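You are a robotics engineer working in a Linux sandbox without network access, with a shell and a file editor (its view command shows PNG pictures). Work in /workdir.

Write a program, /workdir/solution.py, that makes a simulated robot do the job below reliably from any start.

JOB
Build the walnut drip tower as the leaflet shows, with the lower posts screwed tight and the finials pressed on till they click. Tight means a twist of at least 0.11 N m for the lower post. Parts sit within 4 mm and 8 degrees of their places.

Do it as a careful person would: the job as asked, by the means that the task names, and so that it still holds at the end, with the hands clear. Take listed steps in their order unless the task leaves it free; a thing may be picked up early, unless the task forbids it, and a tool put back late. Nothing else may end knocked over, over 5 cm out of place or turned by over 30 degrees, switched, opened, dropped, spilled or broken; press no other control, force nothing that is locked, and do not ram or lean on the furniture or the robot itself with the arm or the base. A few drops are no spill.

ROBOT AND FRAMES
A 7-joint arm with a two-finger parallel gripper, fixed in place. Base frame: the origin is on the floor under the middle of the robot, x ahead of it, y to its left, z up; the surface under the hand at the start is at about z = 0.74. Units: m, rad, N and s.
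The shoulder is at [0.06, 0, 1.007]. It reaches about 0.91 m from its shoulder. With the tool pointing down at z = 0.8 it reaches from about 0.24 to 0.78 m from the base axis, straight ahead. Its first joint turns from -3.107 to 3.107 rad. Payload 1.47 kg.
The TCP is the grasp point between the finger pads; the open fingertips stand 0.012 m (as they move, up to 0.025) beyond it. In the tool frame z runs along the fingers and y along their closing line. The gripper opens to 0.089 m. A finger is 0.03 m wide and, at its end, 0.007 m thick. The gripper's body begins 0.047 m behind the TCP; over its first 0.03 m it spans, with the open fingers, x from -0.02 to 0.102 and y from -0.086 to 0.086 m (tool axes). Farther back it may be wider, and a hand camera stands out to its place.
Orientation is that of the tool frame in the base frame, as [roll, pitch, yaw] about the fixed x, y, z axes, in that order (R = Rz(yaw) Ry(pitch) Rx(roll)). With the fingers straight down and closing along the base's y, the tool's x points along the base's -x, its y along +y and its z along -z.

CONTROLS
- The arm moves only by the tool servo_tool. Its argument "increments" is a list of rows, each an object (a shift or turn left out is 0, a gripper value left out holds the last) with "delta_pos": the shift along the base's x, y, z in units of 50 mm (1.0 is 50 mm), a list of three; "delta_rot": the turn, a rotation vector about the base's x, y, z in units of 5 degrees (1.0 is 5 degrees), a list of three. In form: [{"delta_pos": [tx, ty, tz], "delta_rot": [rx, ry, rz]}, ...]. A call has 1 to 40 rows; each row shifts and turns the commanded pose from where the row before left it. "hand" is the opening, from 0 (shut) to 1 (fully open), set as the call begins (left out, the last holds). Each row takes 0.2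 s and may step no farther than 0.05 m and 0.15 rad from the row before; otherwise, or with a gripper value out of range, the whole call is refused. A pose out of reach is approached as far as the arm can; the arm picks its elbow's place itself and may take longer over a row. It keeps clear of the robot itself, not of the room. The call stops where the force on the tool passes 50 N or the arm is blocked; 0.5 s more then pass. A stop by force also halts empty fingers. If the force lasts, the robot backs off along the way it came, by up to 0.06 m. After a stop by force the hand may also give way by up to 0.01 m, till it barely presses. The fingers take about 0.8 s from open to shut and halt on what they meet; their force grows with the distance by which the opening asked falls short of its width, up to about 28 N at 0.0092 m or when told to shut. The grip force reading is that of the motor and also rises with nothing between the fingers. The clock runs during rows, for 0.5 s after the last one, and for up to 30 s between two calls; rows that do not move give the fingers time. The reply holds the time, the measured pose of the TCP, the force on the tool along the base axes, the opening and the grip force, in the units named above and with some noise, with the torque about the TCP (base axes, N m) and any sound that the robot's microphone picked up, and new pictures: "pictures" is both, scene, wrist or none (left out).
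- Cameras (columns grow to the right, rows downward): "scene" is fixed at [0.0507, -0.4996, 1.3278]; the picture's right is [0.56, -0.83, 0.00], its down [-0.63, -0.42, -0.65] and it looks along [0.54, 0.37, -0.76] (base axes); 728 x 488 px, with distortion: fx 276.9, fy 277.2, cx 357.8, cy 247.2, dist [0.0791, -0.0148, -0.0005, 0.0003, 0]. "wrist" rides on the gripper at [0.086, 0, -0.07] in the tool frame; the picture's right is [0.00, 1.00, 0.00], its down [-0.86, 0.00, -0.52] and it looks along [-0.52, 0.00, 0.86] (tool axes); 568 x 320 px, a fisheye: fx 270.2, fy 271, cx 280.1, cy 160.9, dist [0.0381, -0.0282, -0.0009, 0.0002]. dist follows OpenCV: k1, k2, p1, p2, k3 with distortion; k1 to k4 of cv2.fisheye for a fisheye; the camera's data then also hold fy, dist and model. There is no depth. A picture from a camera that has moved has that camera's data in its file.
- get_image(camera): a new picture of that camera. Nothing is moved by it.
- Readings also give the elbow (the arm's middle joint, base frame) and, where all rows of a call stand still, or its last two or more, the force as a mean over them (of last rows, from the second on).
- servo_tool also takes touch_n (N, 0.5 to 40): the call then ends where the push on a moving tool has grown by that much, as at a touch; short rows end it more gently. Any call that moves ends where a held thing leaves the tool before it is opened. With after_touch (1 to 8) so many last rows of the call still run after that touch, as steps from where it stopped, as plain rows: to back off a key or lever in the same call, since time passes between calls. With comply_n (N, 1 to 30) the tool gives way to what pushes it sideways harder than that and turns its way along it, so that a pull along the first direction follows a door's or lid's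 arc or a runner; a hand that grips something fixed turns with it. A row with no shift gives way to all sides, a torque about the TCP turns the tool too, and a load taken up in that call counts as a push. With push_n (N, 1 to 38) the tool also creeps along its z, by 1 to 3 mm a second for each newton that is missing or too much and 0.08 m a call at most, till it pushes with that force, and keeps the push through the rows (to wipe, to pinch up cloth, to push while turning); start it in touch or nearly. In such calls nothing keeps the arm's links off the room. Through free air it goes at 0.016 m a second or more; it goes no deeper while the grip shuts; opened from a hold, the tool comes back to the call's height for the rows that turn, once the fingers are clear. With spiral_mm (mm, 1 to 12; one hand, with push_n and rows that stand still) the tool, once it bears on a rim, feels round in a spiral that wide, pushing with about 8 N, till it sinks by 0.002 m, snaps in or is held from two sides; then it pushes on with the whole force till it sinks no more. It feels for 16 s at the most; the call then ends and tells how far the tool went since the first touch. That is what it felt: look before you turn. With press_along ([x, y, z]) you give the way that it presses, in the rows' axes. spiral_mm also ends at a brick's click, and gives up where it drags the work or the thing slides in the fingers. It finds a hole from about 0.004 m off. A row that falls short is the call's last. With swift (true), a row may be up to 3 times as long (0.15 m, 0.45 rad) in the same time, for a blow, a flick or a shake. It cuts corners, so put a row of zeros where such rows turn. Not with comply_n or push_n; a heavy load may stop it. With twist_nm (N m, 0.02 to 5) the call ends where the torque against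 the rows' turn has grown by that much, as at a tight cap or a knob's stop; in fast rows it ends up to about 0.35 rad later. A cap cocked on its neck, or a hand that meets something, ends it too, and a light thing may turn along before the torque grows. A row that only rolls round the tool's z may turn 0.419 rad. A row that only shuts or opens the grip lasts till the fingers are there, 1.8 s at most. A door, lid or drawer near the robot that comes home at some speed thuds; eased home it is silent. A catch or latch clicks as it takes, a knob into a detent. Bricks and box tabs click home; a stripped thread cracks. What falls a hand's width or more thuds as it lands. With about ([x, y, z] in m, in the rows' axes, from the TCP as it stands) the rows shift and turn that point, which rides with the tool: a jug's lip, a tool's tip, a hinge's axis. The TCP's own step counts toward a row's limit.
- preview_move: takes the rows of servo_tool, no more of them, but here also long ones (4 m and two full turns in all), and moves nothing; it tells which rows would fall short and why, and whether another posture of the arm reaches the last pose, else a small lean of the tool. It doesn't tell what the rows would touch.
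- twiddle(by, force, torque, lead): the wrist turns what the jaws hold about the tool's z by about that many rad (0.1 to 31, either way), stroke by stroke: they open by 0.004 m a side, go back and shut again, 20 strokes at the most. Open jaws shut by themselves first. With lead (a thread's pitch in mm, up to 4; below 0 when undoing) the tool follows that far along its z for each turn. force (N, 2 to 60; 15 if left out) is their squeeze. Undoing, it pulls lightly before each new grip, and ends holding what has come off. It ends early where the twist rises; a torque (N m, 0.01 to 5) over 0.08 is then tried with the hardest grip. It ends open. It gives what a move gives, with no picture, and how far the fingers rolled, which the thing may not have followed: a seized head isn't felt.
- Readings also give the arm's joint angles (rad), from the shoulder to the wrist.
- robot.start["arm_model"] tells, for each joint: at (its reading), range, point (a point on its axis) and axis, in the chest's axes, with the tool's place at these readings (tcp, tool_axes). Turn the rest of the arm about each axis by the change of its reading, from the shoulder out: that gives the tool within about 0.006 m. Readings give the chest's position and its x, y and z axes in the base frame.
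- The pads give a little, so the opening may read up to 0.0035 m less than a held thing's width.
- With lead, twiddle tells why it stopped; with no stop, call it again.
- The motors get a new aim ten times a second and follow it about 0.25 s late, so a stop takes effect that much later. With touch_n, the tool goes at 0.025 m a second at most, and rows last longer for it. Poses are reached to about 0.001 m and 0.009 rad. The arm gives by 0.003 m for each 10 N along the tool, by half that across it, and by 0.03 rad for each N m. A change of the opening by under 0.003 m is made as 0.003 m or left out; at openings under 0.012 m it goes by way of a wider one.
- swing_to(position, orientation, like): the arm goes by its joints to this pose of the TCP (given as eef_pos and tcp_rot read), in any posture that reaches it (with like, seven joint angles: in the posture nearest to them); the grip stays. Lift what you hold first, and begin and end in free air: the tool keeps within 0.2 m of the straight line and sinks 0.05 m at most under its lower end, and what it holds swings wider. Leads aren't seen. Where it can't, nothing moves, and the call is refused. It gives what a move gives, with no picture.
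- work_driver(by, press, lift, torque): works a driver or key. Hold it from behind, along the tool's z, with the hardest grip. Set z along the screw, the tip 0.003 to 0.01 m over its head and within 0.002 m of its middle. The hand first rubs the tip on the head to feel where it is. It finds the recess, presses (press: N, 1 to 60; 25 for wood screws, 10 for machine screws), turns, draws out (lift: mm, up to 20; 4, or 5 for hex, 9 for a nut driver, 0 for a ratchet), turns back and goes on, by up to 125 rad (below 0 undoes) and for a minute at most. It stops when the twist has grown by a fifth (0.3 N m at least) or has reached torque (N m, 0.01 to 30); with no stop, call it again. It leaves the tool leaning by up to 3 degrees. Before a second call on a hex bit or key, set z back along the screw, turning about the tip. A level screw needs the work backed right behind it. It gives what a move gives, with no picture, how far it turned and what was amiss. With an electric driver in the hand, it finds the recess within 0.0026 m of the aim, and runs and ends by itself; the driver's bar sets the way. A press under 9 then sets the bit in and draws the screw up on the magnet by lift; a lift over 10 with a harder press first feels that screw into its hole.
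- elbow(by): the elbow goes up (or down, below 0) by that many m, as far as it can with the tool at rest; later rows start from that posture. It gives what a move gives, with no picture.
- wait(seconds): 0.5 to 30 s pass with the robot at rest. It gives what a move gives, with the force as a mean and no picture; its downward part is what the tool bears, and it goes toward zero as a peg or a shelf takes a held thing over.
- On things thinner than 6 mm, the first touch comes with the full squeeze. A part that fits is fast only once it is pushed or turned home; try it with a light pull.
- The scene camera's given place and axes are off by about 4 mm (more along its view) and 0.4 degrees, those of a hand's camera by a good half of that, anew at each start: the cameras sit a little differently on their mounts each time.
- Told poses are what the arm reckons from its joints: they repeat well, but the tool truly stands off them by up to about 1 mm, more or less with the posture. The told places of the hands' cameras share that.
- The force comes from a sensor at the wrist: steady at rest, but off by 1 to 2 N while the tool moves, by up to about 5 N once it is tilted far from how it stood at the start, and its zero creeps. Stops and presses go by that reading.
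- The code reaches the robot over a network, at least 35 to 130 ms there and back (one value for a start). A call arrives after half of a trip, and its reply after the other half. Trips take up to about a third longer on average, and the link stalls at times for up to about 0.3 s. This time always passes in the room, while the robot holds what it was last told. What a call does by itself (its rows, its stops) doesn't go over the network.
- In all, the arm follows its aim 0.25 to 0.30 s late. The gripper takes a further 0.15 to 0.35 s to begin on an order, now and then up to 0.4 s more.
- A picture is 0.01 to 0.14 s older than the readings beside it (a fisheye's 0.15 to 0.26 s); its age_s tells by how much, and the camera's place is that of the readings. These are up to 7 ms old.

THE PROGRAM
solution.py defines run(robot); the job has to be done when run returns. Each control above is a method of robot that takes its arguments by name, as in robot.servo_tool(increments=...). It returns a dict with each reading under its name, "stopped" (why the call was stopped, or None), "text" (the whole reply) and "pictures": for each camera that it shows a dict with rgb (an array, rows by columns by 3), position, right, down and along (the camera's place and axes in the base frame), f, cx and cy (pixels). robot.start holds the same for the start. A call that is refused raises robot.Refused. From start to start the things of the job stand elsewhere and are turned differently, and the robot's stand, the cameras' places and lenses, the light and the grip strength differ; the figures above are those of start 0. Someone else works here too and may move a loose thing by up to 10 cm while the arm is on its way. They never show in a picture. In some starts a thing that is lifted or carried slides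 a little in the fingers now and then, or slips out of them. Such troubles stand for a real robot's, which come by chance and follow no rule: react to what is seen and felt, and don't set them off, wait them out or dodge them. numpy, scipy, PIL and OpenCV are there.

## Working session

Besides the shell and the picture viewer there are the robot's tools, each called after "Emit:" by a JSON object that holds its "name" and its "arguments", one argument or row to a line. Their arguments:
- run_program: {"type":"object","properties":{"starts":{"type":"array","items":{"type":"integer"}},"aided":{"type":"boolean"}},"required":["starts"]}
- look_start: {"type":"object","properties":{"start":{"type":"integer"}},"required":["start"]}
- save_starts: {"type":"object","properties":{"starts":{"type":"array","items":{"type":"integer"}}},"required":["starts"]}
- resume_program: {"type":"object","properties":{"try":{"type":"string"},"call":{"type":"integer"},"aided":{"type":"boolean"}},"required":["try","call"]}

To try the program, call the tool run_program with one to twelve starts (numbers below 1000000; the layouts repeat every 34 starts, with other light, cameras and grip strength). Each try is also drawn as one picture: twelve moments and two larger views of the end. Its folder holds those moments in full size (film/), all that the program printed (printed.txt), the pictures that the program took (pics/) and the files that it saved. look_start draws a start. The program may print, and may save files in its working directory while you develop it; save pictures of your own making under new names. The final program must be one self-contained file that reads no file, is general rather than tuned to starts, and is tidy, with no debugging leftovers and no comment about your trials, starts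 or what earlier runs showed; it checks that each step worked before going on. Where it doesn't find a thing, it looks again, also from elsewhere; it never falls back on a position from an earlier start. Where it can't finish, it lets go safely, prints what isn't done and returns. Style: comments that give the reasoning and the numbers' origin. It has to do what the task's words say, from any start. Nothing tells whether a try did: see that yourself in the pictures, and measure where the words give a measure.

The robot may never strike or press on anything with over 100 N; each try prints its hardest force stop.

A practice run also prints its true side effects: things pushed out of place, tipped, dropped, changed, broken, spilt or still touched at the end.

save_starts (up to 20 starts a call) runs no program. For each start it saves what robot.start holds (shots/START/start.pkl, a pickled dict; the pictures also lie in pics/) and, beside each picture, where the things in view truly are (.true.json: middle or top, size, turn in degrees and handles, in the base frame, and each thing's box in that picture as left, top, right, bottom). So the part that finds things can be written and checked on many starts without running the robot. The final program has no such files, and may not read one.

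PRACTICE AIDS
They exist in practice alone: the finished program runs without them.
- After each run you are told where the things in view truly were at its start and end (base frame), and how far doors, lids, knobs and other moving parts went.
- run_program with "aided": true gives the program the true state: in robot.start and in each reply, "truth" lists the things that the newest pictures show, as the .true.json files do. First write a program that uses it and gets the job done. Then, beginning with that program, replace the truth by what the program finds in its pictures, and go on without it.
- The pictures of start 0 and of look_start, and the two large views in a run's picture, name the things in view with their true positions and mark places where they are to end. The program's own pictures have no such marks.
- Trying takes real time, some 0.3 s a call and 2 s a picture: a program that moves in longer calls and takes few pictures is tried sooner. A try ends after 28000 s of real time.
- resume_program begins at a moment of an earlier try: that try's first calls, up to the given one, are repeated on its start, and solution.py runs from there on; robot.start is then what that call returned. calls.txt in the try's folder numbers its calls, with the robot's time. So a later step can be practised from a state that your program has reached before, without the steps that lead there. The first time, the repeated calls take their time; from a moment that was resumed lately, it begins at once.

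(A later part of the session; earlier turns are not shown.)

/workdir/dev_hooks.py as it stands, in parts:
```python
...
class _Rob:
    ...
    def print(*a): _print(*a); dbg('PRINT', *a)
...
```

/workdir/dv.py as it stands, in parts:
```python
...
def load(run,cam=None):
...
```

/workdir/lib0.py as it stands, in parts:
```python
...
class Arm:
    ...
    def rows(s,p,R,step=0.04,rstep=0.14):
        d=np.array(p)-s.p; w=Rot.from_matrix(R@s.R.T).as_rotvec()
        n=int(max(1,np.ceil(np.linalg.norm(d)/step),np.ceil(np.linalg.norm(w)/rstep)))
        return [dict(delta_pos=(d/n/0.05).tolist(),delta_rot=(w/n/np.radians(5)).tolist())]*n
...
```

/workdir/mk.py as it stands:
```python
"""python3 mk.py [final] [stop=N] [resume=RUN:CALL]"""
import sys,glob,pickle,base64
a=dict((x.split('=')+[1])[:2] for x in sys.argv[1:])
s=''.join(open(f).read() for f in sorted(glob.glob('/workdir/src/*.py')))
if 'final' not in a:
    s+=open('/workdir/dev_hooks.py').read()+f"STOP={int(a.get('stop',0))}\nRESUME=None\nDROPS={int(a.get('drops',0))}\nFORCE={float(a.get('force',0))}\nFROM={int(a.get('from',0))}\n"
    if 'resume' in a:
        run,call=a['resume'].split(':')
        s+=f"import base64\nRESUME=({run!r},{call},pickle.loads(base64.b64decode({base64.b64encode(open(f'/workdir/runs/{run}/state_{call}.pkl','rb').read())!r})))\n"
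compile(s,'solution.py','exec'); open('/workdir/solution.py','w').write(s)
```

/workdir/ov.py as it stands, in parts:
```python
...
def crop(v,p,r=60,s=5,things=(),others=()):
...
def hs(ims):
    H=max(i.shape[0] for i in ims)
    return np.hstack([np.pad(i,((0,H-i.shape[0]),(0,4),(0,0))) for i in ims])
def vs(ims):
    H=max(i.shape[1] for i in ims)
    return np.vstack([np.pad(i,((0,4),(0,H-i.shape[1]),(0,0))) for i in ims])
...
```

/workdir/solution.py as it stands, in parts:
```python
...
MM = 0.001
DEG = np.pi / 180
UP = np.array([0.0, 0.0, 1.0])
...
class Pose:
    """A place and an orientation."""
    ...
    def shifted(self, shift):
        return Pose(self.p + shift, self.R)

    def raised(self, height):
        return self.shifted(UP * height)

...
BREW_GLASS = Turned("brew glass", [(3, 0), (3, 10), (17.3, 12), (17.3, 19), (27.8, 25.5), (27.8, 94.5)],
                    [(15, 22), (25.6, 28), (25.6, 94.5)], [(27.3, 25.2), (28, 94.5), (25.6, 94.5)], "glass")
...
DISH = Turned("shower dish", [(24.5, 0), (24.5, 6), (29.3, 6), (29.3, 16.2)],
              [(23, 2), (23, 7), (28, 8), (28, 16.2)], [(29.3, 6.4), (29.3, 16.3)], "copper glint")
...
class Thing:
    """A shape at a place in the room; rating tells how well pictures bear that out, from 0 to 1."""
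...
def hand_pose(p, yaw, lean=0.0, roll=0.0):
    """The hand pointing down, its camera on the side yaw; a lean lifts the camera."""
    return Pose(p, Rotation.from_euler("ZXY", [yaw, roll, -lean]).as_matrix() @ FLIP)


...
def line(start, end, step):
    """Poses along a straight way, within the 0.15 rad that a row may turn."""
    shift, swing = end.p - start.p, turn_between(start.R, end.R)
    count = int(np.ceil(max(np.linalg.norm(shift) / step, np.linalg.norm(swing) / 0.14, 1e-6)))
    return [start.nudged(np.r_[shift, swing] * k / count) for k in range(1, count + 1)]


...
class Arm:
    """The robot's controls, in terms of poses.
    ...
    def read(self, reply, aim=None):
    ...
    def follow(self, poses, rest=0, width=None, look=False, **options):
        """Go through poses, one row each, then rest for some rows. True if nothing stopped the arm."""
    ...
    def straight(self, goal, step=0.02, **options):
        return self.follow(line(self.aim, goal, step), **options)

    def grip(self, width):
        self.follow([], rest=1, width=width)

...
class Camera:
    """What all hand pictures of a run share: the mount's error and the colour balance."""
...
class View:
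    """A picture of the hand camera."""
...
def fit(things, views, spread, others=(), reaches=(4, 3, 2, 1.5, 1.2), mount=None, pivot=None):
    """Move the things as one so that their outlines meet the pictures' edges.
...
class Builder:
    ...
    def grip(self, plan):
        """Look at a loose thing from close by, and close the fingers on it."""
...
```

```bash
cd /workdir; python3 mk.py final; cat >> solution.py <<'EOF'


def run(robot):
    arm = Arm(robot)
    def show(tag):
        r = robot.get_image(camera="scene")
        print(tag, r.get("time"), (arm.pose.p * 1000).round(1), arm.reply["wrist_force"], arm.heard,
              [(u["name"][:8], (np.array(u["centre"]) * 1000).round().tolist(), u["tilt"]) for u in r["truth"] if "shower" in u["name"] or "brew" in u["name"]])
    show("start")
    for k in range(3):
        arm.read(robot.wait(seconds=1.0)); show("rest")
    for k in range(6):
        ok = arm.follow(line(arm.aim, arm.aim.raised(-0.005), 0.003), touch_n=5); show("down")
        if not ok: break
    arm.read(robot.wait(seconds=1.0)); show("rest")
    arm.grip(0.032); show("open")
    arm.straight(arm.aim.raised(0.06), 0.015, rest=3); show("up")
EOF
```

```text
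(no output)
```

Emit:
{"name": "resume_program", "arguments": {
  "try": "030_start131",
  "call": 255,
  "aided": true
}}

```text
start 131: the program ran to its end; ended at 737 s after 25 calls; force stops 0; side effects: none; picture: runs/031_start131/film.png
truly, at the start (base frame, m): walnut tower base middle [0.538, -0.145, 0.754], turned 52.0 degrees; upper post middle [0.615, 0.09, 0.82], turned -90.0 degrees; tower shelf middle [0.594, -0.425, 0.758], turned -90.0 degrees; white seat ring middle [0.434, -0.355, 0.754], turned -90.0 degrees; upper post middle [0.615, 0.035, 0.82], turned -90.0 degrees; tower shelf middle [0.512, -0.425, 0.758], turned -90.0 degrees; white seat ring middle [0.357, -0.466, 0.754], turned -107.0 degrees; drip carafe middle [0.526, 0.21, 0.796], turned -90.0 degrees; carafe cover middle [0.431, 0.226, 0.753], turned -90.0 degrees; brew glass middle [0.496, 0.046, 0.793], turned -130.0 degrees; stone filter middle [0.445, 0.126, 0.775], turned -90.0 degrees; shower dish middle [0.373, -0.12, 0.748], turned -121.0 degrees; drip valve middle [0.337, -0.557, 0.77], turned 166.0 degrees; water glass middle [0.364, 0.166, 0.794], turned -90.0 degrees; tower lid middle [0.344, -0.371, 0.76], turned -32.0 degrees; lower post middle [0.616, 0.245, 0.824], turned -90.0 degrees
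truly, at the end (base frame, m): walnut tower base middle [0.538, -0.144, 0.754], turned 52.0 degrees; upper post middle [0.493, -0.201, 0.964], turned -128.0 degrees; tower shelf middle [0.538, -0.144, 0.885], turned 52.0 degrees; white seat ring middle [0.434, -0.355, 0.754], turned -90.0 degrees; upper post middle [0.615, 0.035, 0.82], turned -90.0 degrees; tower shelf middle [0.512, -0.425, 0.758], turned -90.0 degrees; white seat ring middle [0.538, -0.143, 0.89], turned -70.0 degrees; drip carafe middle [0.537, -0.144, 0.808], turned -121.0 degrees; carafe cover middle [0.538, -0.145, 0.858], turned -158.0 degrees; brew glass middle [0.538, -0.144, 0.921], turned -155.0 degrees; stone filter middle [0.538, -0.142, 0.931], turned -128.0 degrees; shower dish middle [0.537, -0.144, 0.97], turned -65.0 degrees; drip valve middle [0.337, -0.557, 0.77], turned 166.0 degrees; water glass middle [0.363, 0.166, 0.794], turned -90.0 degrees; tower lid middle [0.344, -0.371, 0.76], turned -32.0 degrees; lower post middle [0.493, -0.201, 0.837], turned -152.0 degrees
start None [ 490.9 -201.2 1048.5] [0.8, 0.3, 0.0]  [('brew gla', [538.0, -144.0, 921.0], 0), ('shower d', [539.0, -144.0, 970.0], 0)]
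rest None [ 491.2 -200.9 1048.7] [0.6, 0.1, -0.4]  [('brew gla', [538.0, -144.0, 921.0], 0), ('shower d', [539.0, -144.0, 970.0], 0)]
rest None [ 491.3 -200.9 1048.7] [0.6, 0.2, -0.3]  [('brew gla', [538.0, -144.0, 921.0], 0), ('shower d', [539.0, -144.0, 970.0], 0)]
rest None [ 491.2 -200.9 1048.7] [0.7, 0.2, -0.5]  [('brew gla', [538.0, -144.0, 921.0], 0), ('shower d', [539.0, -144.0, 970.0], 0)]
down None [ 491.5 -201.1 1044. ] [0.8, 0.3, -0.3]  [('brew gla', [538.0, -144.0, 921.0], 0), ('shower d', [539.0, -144.0, 970.0], 0)]
down None [ 491.3 -201.  1038.8] [0.9, 0.2, 0.0]  [('brew gla', [538.0, -144.0, 921.0], 0), ('shower d', [539.0, -144.0, 970.0], 0)]
down None [ 491.4 -201.2 1033.8] [0.8, 0.1, -0.3]  [('brew gla', [538.0, -144.0, 921.0], 0), ('shower d', [539.0, -144.0, 970.0], 0)]
down None [ 491.5 -201.2 1028.8] [0.6, 0.3, -0.5]  [('brew gla', [538.0, -144.0, 921.0], 0), ('shower d', [539.0, -144.0, 970.0], 0)]
down None [ 491.2 -200.9 1023.6] [0.6, 0.3, -0.3]  [('brew gla', [538.0, -144.0, 921.0], 0), ('shower d', [539.0, -144.0, 970.0], 0)]
down None [ 491.5 -201.  1021.9] [-0.2, 0.6, 4.2]  [('brew gla', [538.0, -144.0, 921.0], 0), ('shower d', [539.0, -144.0, 970.0], 0)]
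rest None [ 491.6 -201.1 1021.9] [-0.4, 0.5, 4.1]  [('brew gla', [538.0, -144.0, 921.0], 0), ('shower d', [538.0, -144.0, 970.0], 0)]
open None [ 491.5 -201.1 1021.9] [0.7, 0.2, 0.4]  [('brew gla', [538.0, -144.0, 921.0], 0), ('shower d', [537.0, -144.0, 970.0], 0)]
up None [ 490.8 -200.8 1078.9] [0.6, 0.3, 0.2]  [('brew gla', [538.0, -144.0, 921.0], 0), ('shower d', [537.0, -144.0, 970.0], 0)]
```

```bash
cd /workdir; python3 mk.py final; cat >> solution.py <<'EOF'


def run(robot):
    arm = Arm(robot)
    def show(tag):
        r = robot.get_image(camera="scene")
        print(tag, (arm.pose.p * 1000).round(1), arm.reply["wrist_force"], arm.heard,
              [(u["name"][:8], (np.array(u["centre"]) * 1000).round().tolist(), u["tilt"]) for u in r["truth"] if "shower" in u["name"] or "brew" in u["name"] or "filter" in u["name"]])
    print(robot.start["text"][:900])
    show("start")
    for k in range(3):
        arm.read(robot.wait(seconds=0.5)); show("rest")
    arm.grip(0.032); show("open")
    arm.straight(arm.aim.raised(0.06), 0.015, rest=3); show("up")
EOF
```

```text
(no output)
```

Emit:
{"name": "resume_program", "arguments": {
  "try": "030_start131",
  "call": 256,
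  "aided": true
}}

```text
start 131: the program ran to its end; ended at 730 s after 11 calls; force stops 0; side effects: slowdrip shower on the floor; picture: runs/032_start131/film.png
truly, at the start (base frame, m): walnut tower base middle [0.538, -0.145, 0.754], turned 52.0 degrees; upper post middle [0.615, 0.09, 0.82], turned -90.0 degrees; tower shelf middle [0.594, -0.425, 0.758], turned -90.0 degrees; white seat ring middle [0.434, -0.355, 0.754], turned -90.0 degrees; upper post middle [0.615, 0.035, 0.82], turned -90.0 degrees; tower shelf middle [0.512, -0.425, 0.758], turned -90.0 degrees; white seat ring middle [0.357, -0.466, 0.754], turned -107.0 degrees; drip carafe middle [0.526, 0.21, 0.796], turned -90.0 degrees; carafe cover middle [0.431, 0.226, 0.753], turned -90.0 degrees; brew glass middle [0.496, 0.046, 0.793], turned -130.0 degrees; stone filter middle [0.445, 0.126, 0.775], turned -90.0 degrees; shower dish middle [0.373, -0.12, 0.748], turned -121.0 degrees; drip valve middle [0.337, -0.557, 0.77], turned 166.0 degrees; water glass middle [0.364, 0.166, 0.794], turned -90.0 degrees; tower lid middle [0.344, -0.371, 0.76], turned -32.0 degrees; lower post middle [0.616, 0.245, 0.824], turned -90.0 degrees
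truly, at the end (base frame, m): walnut tower base middle [0.538, -0.144, 0.754], turned 52.0 degrees; upper post middle [0.493, -0.2, 0.964], turned -129.0 degrees; tower shelf middle [0.538, -0.144, 0.885], turned 52.0 degrees; white seat ring middle [0.434, -0.355, 0.754], turned -90.0 degrees; upper post middle [0.615, 0.035, 0.82], turned -90.0 degrees; tower shelf middle [0.512, -0.425, 0.758], turned -90.0 degrees; white seat ring middle [0.538, -0.144, 0.89], turned -69.0 degrees; drip carafe middle [0.537, -0.144, 0.808], turned -121.0 degrees; carafe cover middle [0.538, -0.145, 0.858], turned -158.0 degrees; brew glass middle [0.538, -0.145, 0.921], turned -153.0 degrees; stone filter middle [0.537, -0.145, 0.931], turned -119.0 degrees; drip valve middle [0.337, -0.557, 0.77], turned 166.0 degrees; water glass middle [0.363, 0.166, 0.794], turned -90.0 degrees; tower lid middle [0.344, -0.371, 0.76], turned -32.0 degrees; lower post middle [0.493, -0.201, 0.837], turned -152.0 degrees; lower post middle [0.582, -0.087, 0.837], turned -115.0 degrees
time: 722.5
eef_pos: [0.4916, -0.2011, 1.0219]
tcp_rot: [-3.138, 0.002, -0.406]
wrist_force: [0.6, 0.2, 0.7]
ft_torque: [-0.01, 0.1, 0.0]
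gripper_width: 0.0192
grip_force: 27.7
joint angles: [-0.36, -0.005, -0.079, 1.888, 0.003, 1.262, -0.033]
elbow: [0.1059, -0.022, 1.3001]
joints allow a turn about the tool's z of: [2.967, -2.967]
chest position: [0.0, 0.0001, 1.007]
chest axes: [[1.0, 0.0, 0.0], [0.0, 1.0, 0.0], [0.0, 0.0, 1.0]]
heard: thud, thud, thud
stopped in row 10: the force on the tool changed by as much as was asked; the commanded pose now lies on the row's line, as far along as the tool got
start [ 491.6 -201.1 1021.9] [0.6, 0.2, 0.7] heard: thud, thud, thud [('brew gla', [538.0, -145.0, 921.0], 0), ('stone fi', [537.0, -145.0, 931.0], 0), ('shower d', [858.0, -734.0, 290.0], 8)]
rest [ 491.6 -201.1 1022. ] [0.6, 0.5, 0.5] heard: thud, thud, thudheard: thud, thud [('brew gla', [538.0, -145.0, 921.0], 0), ('stone fi', [537.0, -145.0, 931.0], 0), ('shower d', [838.0, -699.0, 31.0], 109)]
rest [ 491.6 -201.1 1022. ] [0.5, 0.3, 0.6] heard: thud, thud, thudheard: thud, thud []
rest [ 491.6 -201.1 1022. ] [0.5, 0.5, 0.6] heard: thud, thud, thudheard: thud, thud []
open [ 490.9 -200.7 1022.1] [0.6, 0.3, 0.4] heard: thud, thud, thudheard: thud, thud []
up [ 491.1 -200.9 1082.4] [0.7, 0.2, 0.3] heard: thud, thud, thudheard: thud, thud []
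```

```bash
cd /workdir; cat > /tmp/dj.py <<'EOF'
import pickle,glob,numpy as np,sys
first=True
for f in sorted(glob.glob('runs/02[2-8]_*/log.pkl')):
    L=pickle.load(open(f,'rb')); rows={}
    for l in L:
        n=len(l['state']['tower'])
        if n<10 or not l['truth']: continue
        d=[u for u in l['truth'] if 'shower' in u['name']]; g=[u for u in l['truth'] if 'brew' in u['name']]
        if d and first: print(d[0]); first=False
        if d and g and not l['state']['held'] is None: rows.setdefault(n,(np.round((np.array(d[0]['centre'])-g[0]['centre'])*1000).astype(int),d[0].get('turn',d[0].get('turn_deg')),g[0].get('turn')))
    if rows: print(f[5:17],' | '.join(f"{n}:{r[0][0]},{r[0][1]} {r[1]:.0f}" for n,r in sorted(rows.items())))
EOF
python3 /tmp/dj.py; grep -l thud runs/02[2-8]_*/trace.txt | wc -l
```

```text
{'name': 'shower dish', 'centre': [0.356, 0.102, 0.748], 'size': [0.059, 0.059, 0.016], 'yaw': -71.0, 'tilt': 0, 'foot_top_z': [0.74, 0.756]}
15Traceback (most recent call last):
  File "/tmp/dj.py", line 11, in <module>
    if rows: print(f[5:17],' | '.join(f"{n}:{r[0][0]},{r[0][1]} {r[1]:.0f}" for n,r in sorted(rows.items())))
                           ~~~~~~~~~~^^^^^^^^^^^^^^^^^^^^^^^^^^^^^^^^^^^^^^^^^^^^^^^^^^^^^^^^^^^^^^^^^^^^^^^
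  File "/tmp/dj.py", line 11, in <genexpr>
    if rows: print(f[5:17],' | '.join(f"{n}:{r[0][0]},{r[0][1]} {r[1]:.0f}" for n,r in sorted(rows.items())))
                                                                ^^^^^^^^^^
TypeError: unsupported format string passed to NoneType.__format__
```

```bash
cd /workdir; cat > /tmp/dj.py <<'EOF'
import pickle,glob,numpy as np,sys
for f in sorted(glob.glob('runs/02[2-8]_*/log.pkl')):
    L=pickle.load(open(f,'rb')); out=[]; last=None
    for l in L:
        n=len(l['state']['tower'])
        if n<9 or not l['truth']: continue
        d=[u for u in l['truth'] if 'shower' in u['name'] and u['centre'][2]>.95]; g=[u for u in l['truth'] if 'brew' in u['name']]
        if d and g:
            r=(*np.round((np.array(d[0]['centre'])-g[0]['centre'])*1000).astype(int)[:2].tolist(),round(d[0]['centre'][2]*1000),int(d[0]['yaw']),d[0]['tilt'])
            if r[2]<975 and (last is None or abs(r[0]-last[0])+abs(r[1]-last[1])>1 or abs(r[3]-last[3])>1 or r[2]!=last[2] or r[4]!=last[4]):
                out.append(f"{n}{'h' if l['state']['held'] else ''}:{r[0]},{r[1]},{r[2]-970} y{r[3]} t{r[4]}"); last=r
    if out: print(f[5:17],' | '.join(out))
EOF
python3 /tmp/dj.py; grep -n thud runs/028_*/trace.txt | cut -c1-160
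```

```text
025_start101 9:0,0,0 y142 t0
025_start68/ 9:0,-1,0 y74 t0 | 10:0,-1,0 y80 t0
025_start76/ 9:1,0,0 y148 t0 | 15:0,1,0 y149 t0
025_start79/ 9:0,1,0 y85 t0
025_start81/ 9:1,0,0 y-54 t0 | 15:0,1,0 y-66 t0 | 15:-1,0,0 y-63 t0
025_start86/ 9:0,0,0 y-86 t0
025_start88/ 9:0,0,0 y-14 t0
025_start90/ 9:0,0,0 y120 t0 | 16h:0,0,0 y124 t0
025_start93/ 9:1,0,0 y18 t0
025_start95/ 9:0,0,0 y168 t0
025_start98/ 9:1,0,0 y-127 t0 | 12:0,-1,0 y-123 t0 | 14:0,0,0 y-126 t0
027_start81/ 15:0,1,0 y-66 t0
028_start101 9:1,-1,0 y125 t0
028_start103 9:0,0,0 y-83 t0
028_start105 9:0,0,0 y-69 t0
028_start106 9:1,0,0 y25 t0 | 11:0,0,0 y21 t0
028_start108 9:-1,0,0 y50 t0 | 14:-1,0,0 y52 t0
028_start111 9:0,-1,0 y23 t0 | 15:1,0,0 y23 t0
028_start112 9:1,0,0 y-179 t0
028_start114 9:0,1,0 y162 t0
028_start116 9:0,0,0 y-157 t0 | 10:0,0,0 y-150 t0
028_start117 9:0,1,0 y108 t0
028_start73/ 9:0,-1,0 y68 t0
028_start90/ 9:0,0,0 y120 t0
runs/028_start116/trace.txt:156:[294 731]     servo_tool 962.7 [0.7 0.4 0.3] heard: thud / stopped in row 5: the held thing left the tool
```

```bash
cd /workdir; python3 mk.py final; cat >> solution.py <<'EOF'


def run(robot):
    arm = Arm(robot)
    def state():
        r = robot.get_image(camera="scene")
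        out = []
        for key in ("shower", "filter", "brew"):
            u = [u for u in r["truth"] if key in u["name"]]
            out += [*(np.array(u[0]["centre"][:2]) * 1000), u[0]["yaw"]] if u else [999] * 3
        return np.array(out)
    last = state()
    arm.follow(line(arm.aim, Pose([0.4915, -0.2011, 1.028], arm.aim.R), 0.003), touch_n=5)
    top = arm.aim
    for step, force in ((0.003, 5), (0.001, 5), (0.0004, 2), (0.003, 2), (0.005, 8), (0.003, 5)):
        res = []
        for k in range(8):
            arm.heard = ""
            arm.follow(line(arm.aim, top.raised(-0.012), step), touch_n=force)
            f = arm.reply["wrist_force"][2]; z = arm.pose.p[2]
            arm.read(robot.wait(seconds=1.0))
            arm.straight(top, 0.003, rest=2)
            arm.read(robot.wait(seconds=4.0))
            now = state(); d = np.round(now - last).astype(int); last = now
            res.append(f"{f:.1f}N {d[0]},{d[1]},{d[2]}/{d[5]}/{d[8]}{' THUD' if arm.heard else ''}")
        print(step, force, round(z * 1000, 1), " | ".join(res))
EOF
```

```text
(no output)
```

Emit:
{"name": "resume_program", "arguments": {
  "try": "030_start131",
  "call": 255,
  "aided": true
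}}

```text
start 131: the program ran to its end; ended at 1206 s after 242 calls; force stops 0; side effects: slowdrip high is still touched; picture: runs/033_start131/film.png
truly, at the start (base frame, m): walnut tower base middle [0.538, -0.145, 0.754], turned 52.0 degrees; upper post middle [0.615, 0.09, 0.82], turned -90.0 degrees; tower shelf middle [0.594, -0.425, 0.758], turned -90.0 degrees; white seat ring middle [0.434, -0.355, 0.754], turned -90.0 degrees; upper post middle [0.615, 0.035, 0.82], turned -90.0 degrees; tower shelf middle [0.512, -0.425, 0.758], turned -90.0 degrees; white seat ring middle [0.357, -0.466, 0.754], turned -107.0 degrees; drip carafe middle [0.526, 0.21, 0.796], turned -90.0 degrees; carafe cover middle [0.431, 0.226, 0.753], turned -90.0 degrees; brew glass middle [0.496, 0.046, 0.793], turned -130.0 degrees; stone filter middle [0.445, 0.126, 0.775], turned -90.0 degrees; shower dish middle [0.373, -0.12, 0.748], turned -121.0 degrees; drip valve middle [0.337, -0.557, 0.77], turned 166.0 degrees; water glass middle [0.364, 0.166, 0.794], turned -90.0 degrees; tower lid middle [0.344, -0.371, 0.76], turned -32.0 degrees; lower post middle [0.616, 0.245, 0.824], turned -90.0 degrees
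truly, at the end (base frame, m): walnut tower base middle [0.538, -0.144, 0.754], turned 52.0 degrees; upper post middle [0.493, -0.201, 0.971], turned -128.0 degrees; tower shelf middle [0.538, -0.144, 0.885], turned 52.0 degrees; white seat ring middle [0.434, -0.355, 0.754], turned -90.0 degrees; upper post middle [0.615, 0.035, 0.82], turned -90.0 degrees; tower shelf middle [0.512, -0.425, 0.758], turned -90.0 degrees; white seat ring middle [0.538, -0.144, 0.89], turned -69.0 degrees; drip carafe middle [0.537, -0.144, 0.808], turned -121.0 degrees; carafe cover middle [0.538, -0.145, 0.858], turned -158.0 degrees; brew glass middle [0.539, -0.145, 0.921], turned -155.0 degrees; stone filter middle [0.539, -0.146, 0.931], turned -127.0 degrees; shower dish middle [0.538, -0.144, 0.97], turned -63.0 degrees; drip valve middle [0.337, -0.557, 0.77], turned 166.0 degrees; water glass middle [0.363, 0.166, 0.794], turned -90.0 degrees; tower lid middle [0.344, -0.371, 0.76], turned -32.0 degrees; lower post middle [0.493, -0.201, 0.837], turned -152.0 degrees
0.003 5 1021.9 0.5N -1,0,15/-5/-3 | 0.7N 0,0,0/0/0 | 0.6N 0,0,0/0/0 | 0.7N -1,0,0/0/0 | 0.6N 1,0,0/0/0 | 0.4N -1,0,0/0/0 | 0.4N 0,0,0/0/0 | 0.5N 2,-1,0/-1/0
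0.001 5 1021.9 0.4N -1,0,0/0/0 | 0.5N 0,0,0/0/0 | 0.9N 0,0,0/0/0 | 0.9N 0,1,-4/2/2 | 0.9N 0,0,0/0/0 | 0.5N 0,0,0/0/0 | 0.5N 0,0,0/0/0 | 0.3N 0,0,0/0/0
0.0004 2 1022.0 0.5N 0,0,0/0/0 | 0.9N 0,0,0/0/0 | 0.4N 0,0,0/0/0 | 0.7N 0,0,0/0/0 | 0.8N 0,0,0/0/0 | 0.8N 0,0,0/0/0 | 0.3N 0,0,0/0/0 | 0.8N 0,0,0/0/0
0.003 2 1021.8 0.5N 0,0,0/0/0 | 0.7N 0,0,0/0/0 | 0.7N 0,-1,-2/0/0 | 0.6N 0,-1,6/-1/-1 | 1.0N 0,0,0/0/1 | 0.6N 0,0,0/0/0 | 0.7N 0,0,0/0/0 | 0.7N 0,0,0/0/0
0.005 8 1021.7 0.5N 0,1,0/0/0 | 0.7N 0,0,0/0/0 | 0.7N 0,0,0/0/0 | 0.5N 0,0,0/0/0 | 0.8N 0,0,0/0/0 | 1.0N 0,0,0/0/0 | 0.9N 1,0,-1/-1/0 | 1.2N 0,0,0/1/0
0.003 5 1021.6 0.8N 0,0,0/-1/0 | 1.0N 0,0,0/0/0 | 1.0N 0,0,0/1/0 | 1.0N 0,0,0/-1/0 | 0.7N -1,1,0/0/0 | 1.0N 0,0,0/0/0 | 0.7N 0,0,0/0/0 | 0.8N 0,0,0/0/0
```

```bash
cd /workdir; python3 mk.py final; cat >> solution.py <<'EOF'


def run(robot):
    arm = Arm(robot)
    def state():
        r = robot.get_image(camera="scene")
        out = []
        for key in ("shower", "filter", "brew"):
            u = [u for u in r["truth"] if key in u["name"]]
            out += [*(np.array(u[0]["centre"][:2]) * 1000), u[0]["yaw"]] if u else [999] * 3
        return np.array(out)
    arm.follow(line(arm.aim, Pose([0.4915, -0.2011, 1.0255], arm.aim.R), 0.003), touch_n=5)
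    top = arm.aim
    last = state()
    variants = ((0.003, 5, 0.010), (0.0004, 2, 0.008), (0.003, 5, 0.002), (0.0004, 5, 0.008))
    res = {v: [] for v in variants}
    for k in range(45):
        for v in variants:
            step, force, depth = v
            arm.heard = ""
            arm.follow(line(arm.aim, top.raised(-depth), step), touch_n=force)
            arm.straight(top, min(step, 0.002), rest=4)
            now = state(); d = np.round(now - last).astype(int); last = now
            res[v].append((abs(d[2]), abs(d[5]), abs(d[8]), bool(arm.heard)))
        if last[0] == 999: break
    for v in variants:
        a = np.array(res[v]); print(v, len(a), "dish", sorted(a[:, 0][a[:, 0] > 0].tolist()), "filter", sorted(a[:, 1][a[:, 1] > 0].tolist()), "glass", sorted(a[:, 2][a[:, 2] > 0].tolist()), "thud", a[:, 3].sum())
EOF
```

```text
(no output)
```

Emit:
{"name": "resume_program", "arguments": {
  "try": "030_start131",
  "call": 255,
  "aided": true
}}

```text
start 131: the program ran to its end; ended at 1640 s after 542 calls; force stops 0; side effects: slowdrip high is still touched; picture: runs/034_start131/film.png
truly, at the start (base frame, m): walnut tower base middle [0.538, -0.145, 0.754], turned 52.0 degrees; upper post middle [0.615, 0.09, 0.82], turned -90.0 degrees; tower shelf middle [0.594, -0.425, 0.758], turned -90.0 degrees; white seat ring middle [0.434, -0.355, 0.754], turned -90.0 degrees; upper post middle [0.615, 0.035, 0.82], turned -90.0 degrees; tower shelf middle [0.512, -0.425, 0.758], turned -90.0 degrees; white seat ring middle [0.357, -0.466, 0.754], turned -107.0 degrees; drip carafe middle [0.526, 0.21, 0.796], turned -90.0 degrees; carafe cover middle [0.431, 0.226, 0.753], turned -90.0 degrees; brew glass middle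 [0.496, 0.046, 0.793], turned -130.0 degrees; stone filter middle [0.445, 0.126, 0.775], turned -90.0 degrees; shower dish middle [0.373, -0.12, 0.748], turned -121.0 degrees; drip valve middle [0.337, -0.557, 0.77], turned 166.0 degrees; water glass middle [0.364, 0.166, 0.794], turned -90.0 degrees; tower lid middle [0.344, -0.371, 0.76], turned -32.0 degrees; lower post middle [0.616, 0.245, 0.824], turned -90.0 degrees
truly, at the end (base frame, m): walnut tower base middle [0.538, -0.144, 0.754], turned 52.0 degrees; upper post middle [0.493, -0.201, 0.968], turned -128.0 degrees; tower shelf middle [0.538, -0.144, 0.885], turned 52.0 degrees; white seat ring middle [0.434, -0.355, 0.754], turned -90.0 degrees; upper post middle [0.615, 0.035, 0.82], turned -90.0 degrees; tower shelf middle [0.512, -0.425, 0.758], turned -90.0 degrees; white seat ring middle [0.538, -0.143, 0.89], turned -69.0 degrees; drip carafe middle [0.537, -0.144, 0.808], turned -121.0 degrees; carafe cover middle [0.538, -0.145, 0.858], turned -158.0 degrees; brew glass middle [0.538, -0.144, 0.921], turned -154.0 degrees; stone filter middle [0.537, -0.143, 0.931], turned -121.0 degrees; shower dish middle [0.537, -0.143, 0.97], turned -86.0 degrees; drip valve middle [0.337, -0.557, 0.77], turned 166.0 degrees; water glass middle [0.363, 0.166, 0.794], turned -90.0 degrees; tower lid middle [0.344, -0.371, 0.76], turned -32.0 degrees; lower post middle [0.493, -0.201, 0.837], turned -152.0 degrees
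(0.003, 5, 0.01) 45 dish [7] filter [1] glass [1] thud 0
(0.0004, 2, 0.008) 45 dish [] filter [] glass [] thud 0
(0.003, 5, 0.002) 45 dish [] filter [] glass [] thud 0
(0.0004, 5, 0.008) 45 dish [2] filter [1] glass [1] thud 0
```

```bash
cd /workdir; python3 mk.py final; cat >> solution.py <<'EOF'


def run(robot):
    arm = Arm(robot)
    def state():
        r = robot.get_image(camera="scene")
        out = []
        for key in ("shower", "filter", "brew"):
            u = [u for u in r["truth"] if key in u["name"]]
            out += [*(np.array(u[0]["centre"][:2]) * 1000), u[0]["yaw"]] if u else [999] * 3
        return np.round(out).astype(int)
    last = state(); print("first", last)
    arm.follow(line(arm.aim, Pose([0.4915, -0.2011, 1.0245], arm.aim.R), 0.003), touch_n=5, rest=2)
    top = arm.aim
    now = state(); print("on the pin", now - last); last = now
    for step, force, n in ((0.0003, 1.5, 8), (0.0004, 3, 5), (0.001, 2, 5), (0.001, 5, 5), (0.003, 5, 5), (0.005, 12, 5), (0.002, 25, 5)):
        res = []
        for k in range(n):
            arm.heard = ""
            arm.follow(line(arm.aim, top.raised(-0.006 - force * 0.0007), step), touch_n=force)
            z = arm.pose.p[2]
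            arm.straight(top, min(step, 0.002), rest=4)
            now = state(); d = now - last; last = now
            res.append(f"{d[0]},{d[1]},{d[2]}/{d[8]}" if abs(d[2]) > 1 or abs(d[:2]).sum() > 1 else ".")
        print(step, force, round(z * 1000, 1), " ".join(res), last[[0, 1, 2, 6, 7, 8]])
EOF
```

```text
(no output)
```

Emit:
{"name": "resume_program", "arguments": {
  "try": "030_start131",
  "call": 255,
  "aided": true
}}

```text
start 131: the program ran to its end; ended at 899 s after 117 calls; force stops 0; side effects: slowdrip high is still touched; picture: runs/035_start131/film.png
truly, at the start (base frame, m): walnut tower base middle [0.538, -0.145, 0.754], turned 52.0 degrees; upper post middle [0.615, 0.09, 0.82], turned -90.0 degrees; tower shelf middle [0.594, -0.425, 0.758], turned -90.0 degrees; white seat ring middle [0.434, -0.355, 0.754], turned -90.0 degrees; upper post middle [0.615, 0.035, 0.82], turned -90.0 degrees; tower shelf middle [0.512, -0.425, 0.758], turned -90.0 degrees; white seat ring middle [0.357, -0.466, 0.754], turned -107.0 degrees; drip carafe middle [0.526, 0.21, 0.796], turned -90.0 degrees; carafe cover middle [0.431, 0.226, 0.753], turned -90.0 degrees; brew glass middle [0.496, 0.046, 0.793], turned -130.0 degrees; stone filter middle [0.445, 0.126, 0.775], turned -90.0 degrees; shower dish middle [0.373, -0.12, 0.748], turned -121.0 degrees; drip valve middle [0.337, -0.557, 0.77], turned 166.0 degrees; water glass middle [0.364, 0.166, 0.794], turned -90.0 degrees; tower lid middle [0.344, -0.371, 0.76], turned -32.0 degrees; lower post middle [0.616, 0.245, 0.824], turned -90.0 degrees
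truly, at the end (base frame, m): walnut tower base middle [0.538, -0.144, 0.754], turned 52.0 degrees; upper post middle [0.494, -0.201, 0.968], turned -128.0 degrees; tower shelf middle [0.538, -0.144, 0.885], turned 52.0 degrees; white seat ring middle [0.434, -0.355, 0.754], turned -90.0 degrees; upper post middle [0.615, 0.035, 0.82], turned -90.0 degrees; tower shelf middle [0.512, -0.425, 0.758], turned -90.0 degrees; white seat ring middle [0.538, -0.144, 0.89], turned -69.0 degrees; drip carafe middle [0.537, -0.144, 0.808], turned -121.0 degrees; carafe cover middle [0.538, -0.145, 0.858], turned -158.0 degrees; brew glass middle [0.538, -0.144, 0.921], turned -153.0 degrees; stone filter middle [0.537, -0.145, 0.931], turned -118.0 degrees; shower dish middle [1.579, -0.048, 0.168], turned 93.0 degrees; drip valve middle [0.337, -0.557, 0.77], turned 166.0 degrees; water glass middle [0.363, 0.166, 0.794], turned -90.0 degrees; tower lid middle [0.344, -0.371, 0.76], turned -32.0 degrees; lower post middle [0.493, -0.201, 0.837], turned -152.0 degrees
first [ 539 -144  -77  539 -143 -121  538 -144 -154]
on the pin [0 0 0 0 0 0 0 0 0]
0.0003 1.5 1022.0 1040,96,170/1 . . . . . . . [1579  -48   93  538 -144 -153]
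0.0004 3 1021.8 . . . . . [1579  -48   93  538 -144 -153]
0.001 2 1022.2 . . . . . [1579  -48   93  538 -145 -153]
0.001 5 1022.0 . . . . . [1579  -48   93  538 -145 -152]
0.003 5 1021.9 . . . . . [1579  -48   93  538 -144 -153]
0.005 12 1021.6 . . . . . [1579  -48   93  538 -145 -153]
0.002 25 1020.8 . . . . . [1579  -48   93  538 -144 -153]
```

```bash
cd /workdir; python3 mk.py final; cat >> solution.py <<'EOF'


def run(robot):
    import pickle
    arm = Arm(robot)
    print(arm.pose.p, arm.width)
    def state(look=False):
        r = robot.get_image(camera="scene")
        out = []
        for key in ("shower", "brew"):
            u = [u for u in r["truth"] if key in u["name"]]
            out += [*(np.array(u[0]["centre"]) * 1000), u[0]["yaw"]] if u else [999] * 4
        return np.round(out).astype(int)
    print(state())
    R = arm.aim.R
    for k in range(12):
        if not arm.follow(line(arm.aim, arm.aim.raised(-0.002), 0.002), touch_n=4) or arm.reply["wrist_force"][2] > 3: break
    seat = arm.pose; print("seat", seat.p, state())
    pin = hand_pose([0.4935, -0.2007, 0.74 + 0.1755 + 0.025], -128 * DEG)
    log = []
    def wobble():
        arm.grip(0.071); arm.straight(seat.raised(0.05), 0.02, rest=3, look=True)
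        pic = arm.reply["pictures"]["wrist"], arm.pose.p, arm.pose.R
        a = state()
        arm.follow(line(arm.aim, pin.raised(0.10), 0.03) + line(pin.raised(0.10), pin.raised(0.005), 0.03), rest=2, width=0.0)
        for k in range(2):
            arm.follow(line(arm.aim, pin.raised(-0.006), 0.003), touch_n=6); arm.straight(pin.raised(0.003), 0.004, rest=2)
        arm.follow(line(arm.aim, pin.raised(0.10), 0.04), rest=1)
        arm.follow(line(arm.aim, seat.raised(0.05), 0.03), rest=2, width=0.071)
        b = state(); log.append((pic, a, b)); pickle.dump(log, open("exp.pkl", "wb"))
        return a, b
    rng = np.random.default_rng(1)
    for k, (dx, dy) in enumerate([(-0.8, 0)] * 4 + [(-0.8, 0.8), (-0.8, -0.8), (-1.4, 0), (-0.4, 0)] * 2 + [(-0.8, 1.6), (-0.8, -1.6), (-2.4, 0), (0.6, 0)] * 3):
        goal = seat.shifted(np.array([dx, dy, 0]) * MM)
        arm.straight(arm.aim.raised(0.003), 0.003, rest=1)
        for _ in range(3): arm.straight(goal.raised(0.003), 0.003, rest=1)
        arm.follow(line(arm.aim, goal, 0.002), touch_n=5, rest=1)
        at = arm.pose
        a, b = wobble()
        print(k, dx, dy, ((at.p - seat.p) * 1000).round(1), a[[0, 1, 3]], a[[4, 5, 7]], "->", (b - a)[[0, 1, 3, 7]])
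        if abs(b - a)[:3].max() > 4: break
        back = at.shifted(np.r_[(b - a)[:2], 0] * MM)
        arm.straight(back.raised(0.006), 0.02, rest=1); arm.straight(back.raised(0.0005), 0.003, rest=2); arm.grip(0.0)
EOF
```

```text
(no output)
```

Emit:
{"name": "resume_program", "arguments": {
  "try": "030_start131",
  "call": 233,
  "aided": true
}}

```text
start 131: the program ran to its end; ended at 1413 s after 465 calls; force stops 0; side effects: slowdrip shower is still touched; picture: runs/036_start131/film.png
truly, at the start (base frame, m): walnut tower base middle [0.538, -0.145, 0.754], turned 52.0 degrees; upper post middle [0.615, 0.09, 0.82], turned -90.0 degrees; tower shelf middle [0.594, -0.425, 0.758], turned -90.0 degrees; white seat ring middle [0.434, -0.355, 0.754], turned -90.0 degrees; upper post middle [0.615, 0.035, 0.82], turned -90.0 degrees; tower shelf middle [0.512, -0.425, 0.758], turned -90.0 degrees; white seat ring middle [0.357, -0.466, 0.754], turned -107.0 degrees; drip carafe middle [0.526, 0.21, 0.796], turned -90.0 degrees; carafe cover middle [0.431, 0.226, 0.753], turned -90.0 degrees; brew glass middle [0.496, 0.046, 0.793], turned -130.0 degrees; stone filter middle [0.445, 0.126, 0.775], turned -90.0 degrees; shower dish middle [0.373, -0.12, 0.748], turned -121.0 degrees; drip valve middle [0.337, -0.557, 0.77], turned 166.0 degrees; water glass middle [0.364, 0.166, 0.794], turned -90.0 degrees; tower lid middle [0.344, -0.371, 0.76], turned -32.0 degrees; lower post middle [0.616, 0.245, 0.824], turned -90.0 degrees
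truly, at the end (base frame, m): walnut tower base middle [0.538, -0.144, 0.754], turned 52.0 degrees; upper post middle [0.615, 0.09, 0.82], turned -90.0 degrees; tower shelf middle [0.538, -0.144, 0.885], turned 52.0 degrees; white seat ring middle [0.434, -0.355, 0.754], turned -90.0 degrees; upper post middle [0.615, 0.035, 0.82], turned -90.0 degrees; tower shelf middle [0.512, -0.425, 0.758], turned -90.0 degrees; white seat ring middle [0.538, -0.144, 0.89], turned -72.0 degrees; drip carafe middle [0.537, -0.144, 0.808], turned -121.0 degrees; carafe cover middle [0.538, -0.145, 0.858], turned -158.0 degrees; brew glass middle [0.538, -0.144, 0.921], turned -157.0 degrees; stone filter middle [0.539, -0.144, 0.931], turned -131.0 degrees; shower dish middle [0.538, -0.143, 0.97], turned -67.0 degrees; drip valve middle [0.337, -0.557, 0.77], turned 166.0 degrees; water glass middle [0.364, 0.166, 0.794], turned -90.0 degrees; tower lid middle [0.344, -0.371, 0.76], turned -32.0 degrees; lower post middle [0.493, -0.201, 0.837], turned -152.0 degrees
[ 0.5378 -0.1437  1.001 ] 0.0584
[ 539 -144  980  -77  538 -144  921 -154]
seat [ 0.5383 -0.1441  0.9912] [ 539 -144  970  -77  538 -144  921 -154]
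0 -0.8 0 [-0.7  0.5 -0.2] [ 538 -143  -76] [ 538 -144 -154] -> [ 0  0 10 -1]
1 -0.8 0 [-0.5 -0.4  0.2] [ 538 -144  -67] [ 538 -143 -155] -> [0 0 0 0]
2 -0.8 0 [-1.   0.   0.6] [ 538 -144  -67] [ 538 -143 -155] -> [-1  1  5 -1]
3 -0.8 0 [-0.9  0.1  1.4] [ 539 -144  -62] [ 538 -143 -156] -> [0 0 0 0]
4 -0.8 0.8 [-0.9  0.5  1.5] [ 539 -143  -62] [ 538 -143 -156] -> [0 0 0 0]
5 -0.8 -0.8 [ 0.1 -0.6  1.8] [ 538 -144  -62] [ 538 -143 -155] -> [0 0 0 0]
6 -1.4 0 [-1.1 -0.3  2.2] [ 537 -144  -63] [ 538 -143 -155] -> [0 0 0 0]
7 -0.4 0 [ 0.2 -0.4  3.1] [ 538 -144  -63] [ 538 -143 -155] -> [0 0 0 0]
8 -0.8 0.8 [-0.4  1.1  3. ] [ 537 -142  -63] [ 538 -143 -155] -> [0 0 0 0]
9 -0.8 -0.8 [-0.4 -0.8  3. ] [ 537 -144  -63] [ 538 -143 -155] -> [0 0 0 0]
10 -1.4 0 [-1.  -0.5  3.1] [ 536 -144  -64] [ 537 -143 -155] -> [0 0 0 0]
11 -0.4 0 [ 0.4 -0.1  3.2] [ 537 -143  -64] [ 537 -143 -155] -> [0 0 0 0]
12 -0.8 1.6 [-1.3  2.4 -1.1] [ 537 -144  -59] [ 537 -144 -154] -> [0 0 0 0]
13 -0.8 -1.6 [-0.8 -1.9  0.7] [ 537 -144  -60] [ 538 -143 -154] -> [ 1  0 -6  0]
14 -2.4 0 [-2.1 -0.1  1.2] [ 537 -144  -65] [ 537 -144 -154] -> [0 0 0 0]
15 0.6 0 [ 0.6 -0.3  1.8] [ 538 -144  -65] [ 538 -144 -154] -> [ 0  0 -1  0]
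16 -0.8 1.6 [-0.2  1.2  2.7] [ 537 -142  -66] [ 537 -143 -155] -> [ 0 -2  5  0]
17 -0.8 -1.6 [-0.2 -1.5  3.3] [ 537 -144  -62] [ 537 -144 -155] -> [0 0 0 0]
18 -2.4 0 [-1.3  0.1  4.2] [ 537 -144  -63] [ 537 -143 -153] -> [0 0 0 0]
19 0.6 0 [1.7 1.3 5.3] [ 537 -146  -67] [ 537 -146 -154] -> [0 0 0 0]
20 -0.8 1.6 [-0.6  1.5 -0.4] [ 537 -146  -65] [ 537 -146 -155] -> [0 0 0 0]
21 -0.8 -1.6 [-1.1 -1.7  0.4] [ 538 -145  -66] [ 538 -145 -155] -> [0 0 0 0]
22 -2.4 0 [-2.6 -0.1  0.9] [ 537 -144  -68] [ 537 -145 -156] -> [ 0 -1  0  0]
23 0.6 0 [ 1.3 -0.4  1.9] [ 538 -144  -67] [ 538 -144 -157] -> [1 0 0 0]
```

```bash
cd /workdir; cp /tmp/solution_v7.py solution.py; ls runs/036_start131 | head; cat > /tmp/m.py <<'EOF'
exec(open('/workdir/ov.py').read())
L=pickle.load(open('/workdir/runs/036_start131/exp.pkl','rb'))
cam=Camera(); ims=[]
for k,((pic,p,R),a,b) in enumerate(L):
    v=View(cam,pic,Pose(p,R),0.071)
    d=Thing(DISH,Pose([a[0]*MM,a[1]*MM,0.962])); g=Thing(BREW_GLASS,Pose([a[4]*MM,a[5]*MM,0.874]))
    (d,),sd=fit([d],[v],[0.002,0.002,0,0,0,0],(),(6,4,3,2,1.5,1.2))
    (g,),sg=fit([g],[v],[0.002,0.002,0,0,0,0],[d],(6,4,3,2,1.5,1.2))
    print(k,((d.pose.p-[.538,-.144,0])*1000)[:2].round(2),((g.pose.p-[.538,-.144,0])*1000)[:2].round(2),'rel',((d.pose.p-g.pose.p)*1000)[:2].round(2),round(sd,2),round(sg,2),(b-a)[3])
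    if k in (0,19): ims+= [crop(v,d.middle-UP*.02,110,4),crop(v,d.middle-UP*.02,110,4,[d,g])]
cv2.imwrite('v/a.png',vs([hs(ims[:2]),hs(ims[2:])]))
EOF
python3 /tmp/m.py
```

```text
calls.txt
exp.pkl
film
film.png
pics
printed.txt
solution.py
0 [ 0.72 -1.24] [ 0.08 -0.12] rel [ 0.64 -1.12] 0.51 0.35 10
1 [ 0.82 -1.85] [0.68 0.03] rel [ 0.15 -1.88] 0.53 0.36 0
2 [-0.48 -1.64] [-0.02  0.01] rel [-0.47 -1.65] 0.55 0.38 5
3 [ 0.89 -1.67] [0.85 0.54] rel [ 0.04 -2.2 ] 0.53 0.33 0
4 [ 0.95 -1.31] [0.28 0.3 ] rel [ 0.66 -1.61] 0.56 0.33 0
5 [ 0.57 -2.15] [-0.08  0.31] rel [ 0.65 -2.46] 0.55 0.32 0
6 [-0.75 -1.72] [-0.02 -0.33] rel [-0.73 -1.39] 0.5 0.36 0
7 [ 0.47 -1.99] [-0.63  0.42] rel [ 1.1  -2.42] 0.51 0.3 0
8 [-1.06 -0.37] [0.76 0.6 ] rel [-1.82 -0.98] 0.51 0.34 0
9 [-0.7  -2.36] [-0.28 -0.31] rel [-0.42 -2.05] 0.5 0.36 0
10 [-1.86 -1.48] [-0.39 -0.3 ] rel [-1.47 -1.18] 0.48 0.38 0
11 [-0.69 -0.88] [0.28 0.18] rel [-0.97 -1.06] 0.5 0.33 0
12 [-0.48 -2.07] [-0.26 -0.85] rel [-0.23 -1.22] 0.51 0.37 0
13 [-0.09 -1.71] [-0.32  0.2 ] rel [ 0.23 -1.9 ] 0.55 0.33 -6
14 [-1.05 -2.  ] [-0.33 -0.86] rel [-0.72 -1.14] 0.49 0.35 0
15 [ 0.6  -1.94] [0.48 0.18] rel [ 0.11 -2.11] 0.56 0.33 -1
16 [-0.83  0.04] [-1.81  0.96] rel [ 0.97 -0.92] 0.52 0.35 5
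17 [-1.17 -2.67] [-0.91 -0.52] rel [-0.25 -2.15] 0.53 0.36 0
18 [-0.96 -1.69] [-1.24  0.8 ] rel [ 0.28 -2.49] 0.49 0.31 0
19 [-0.49 -3.49] [-0.63 -2.53] rel [ 0.13 -0.96] 0.47 0.36 0
20 [-0.36 -3.47] [-0.41 -2.33] rel [ 0.06 -1.14] 0.52 0.33 0
21 [ 0.38 -3.44] [ 0.01 -1.51] rel [ 0.37 -1.93] 0.52 0.37 0
22 [-0.28 -2.24] [-1.27 -1.1 ] rel [ 0.98 -1.14] 0.52 0.34 0
23 [ 0.6  -1.66] [-0.28 -0.69] rel [ 0.88 -0.98] 0.55 0.37 0
```

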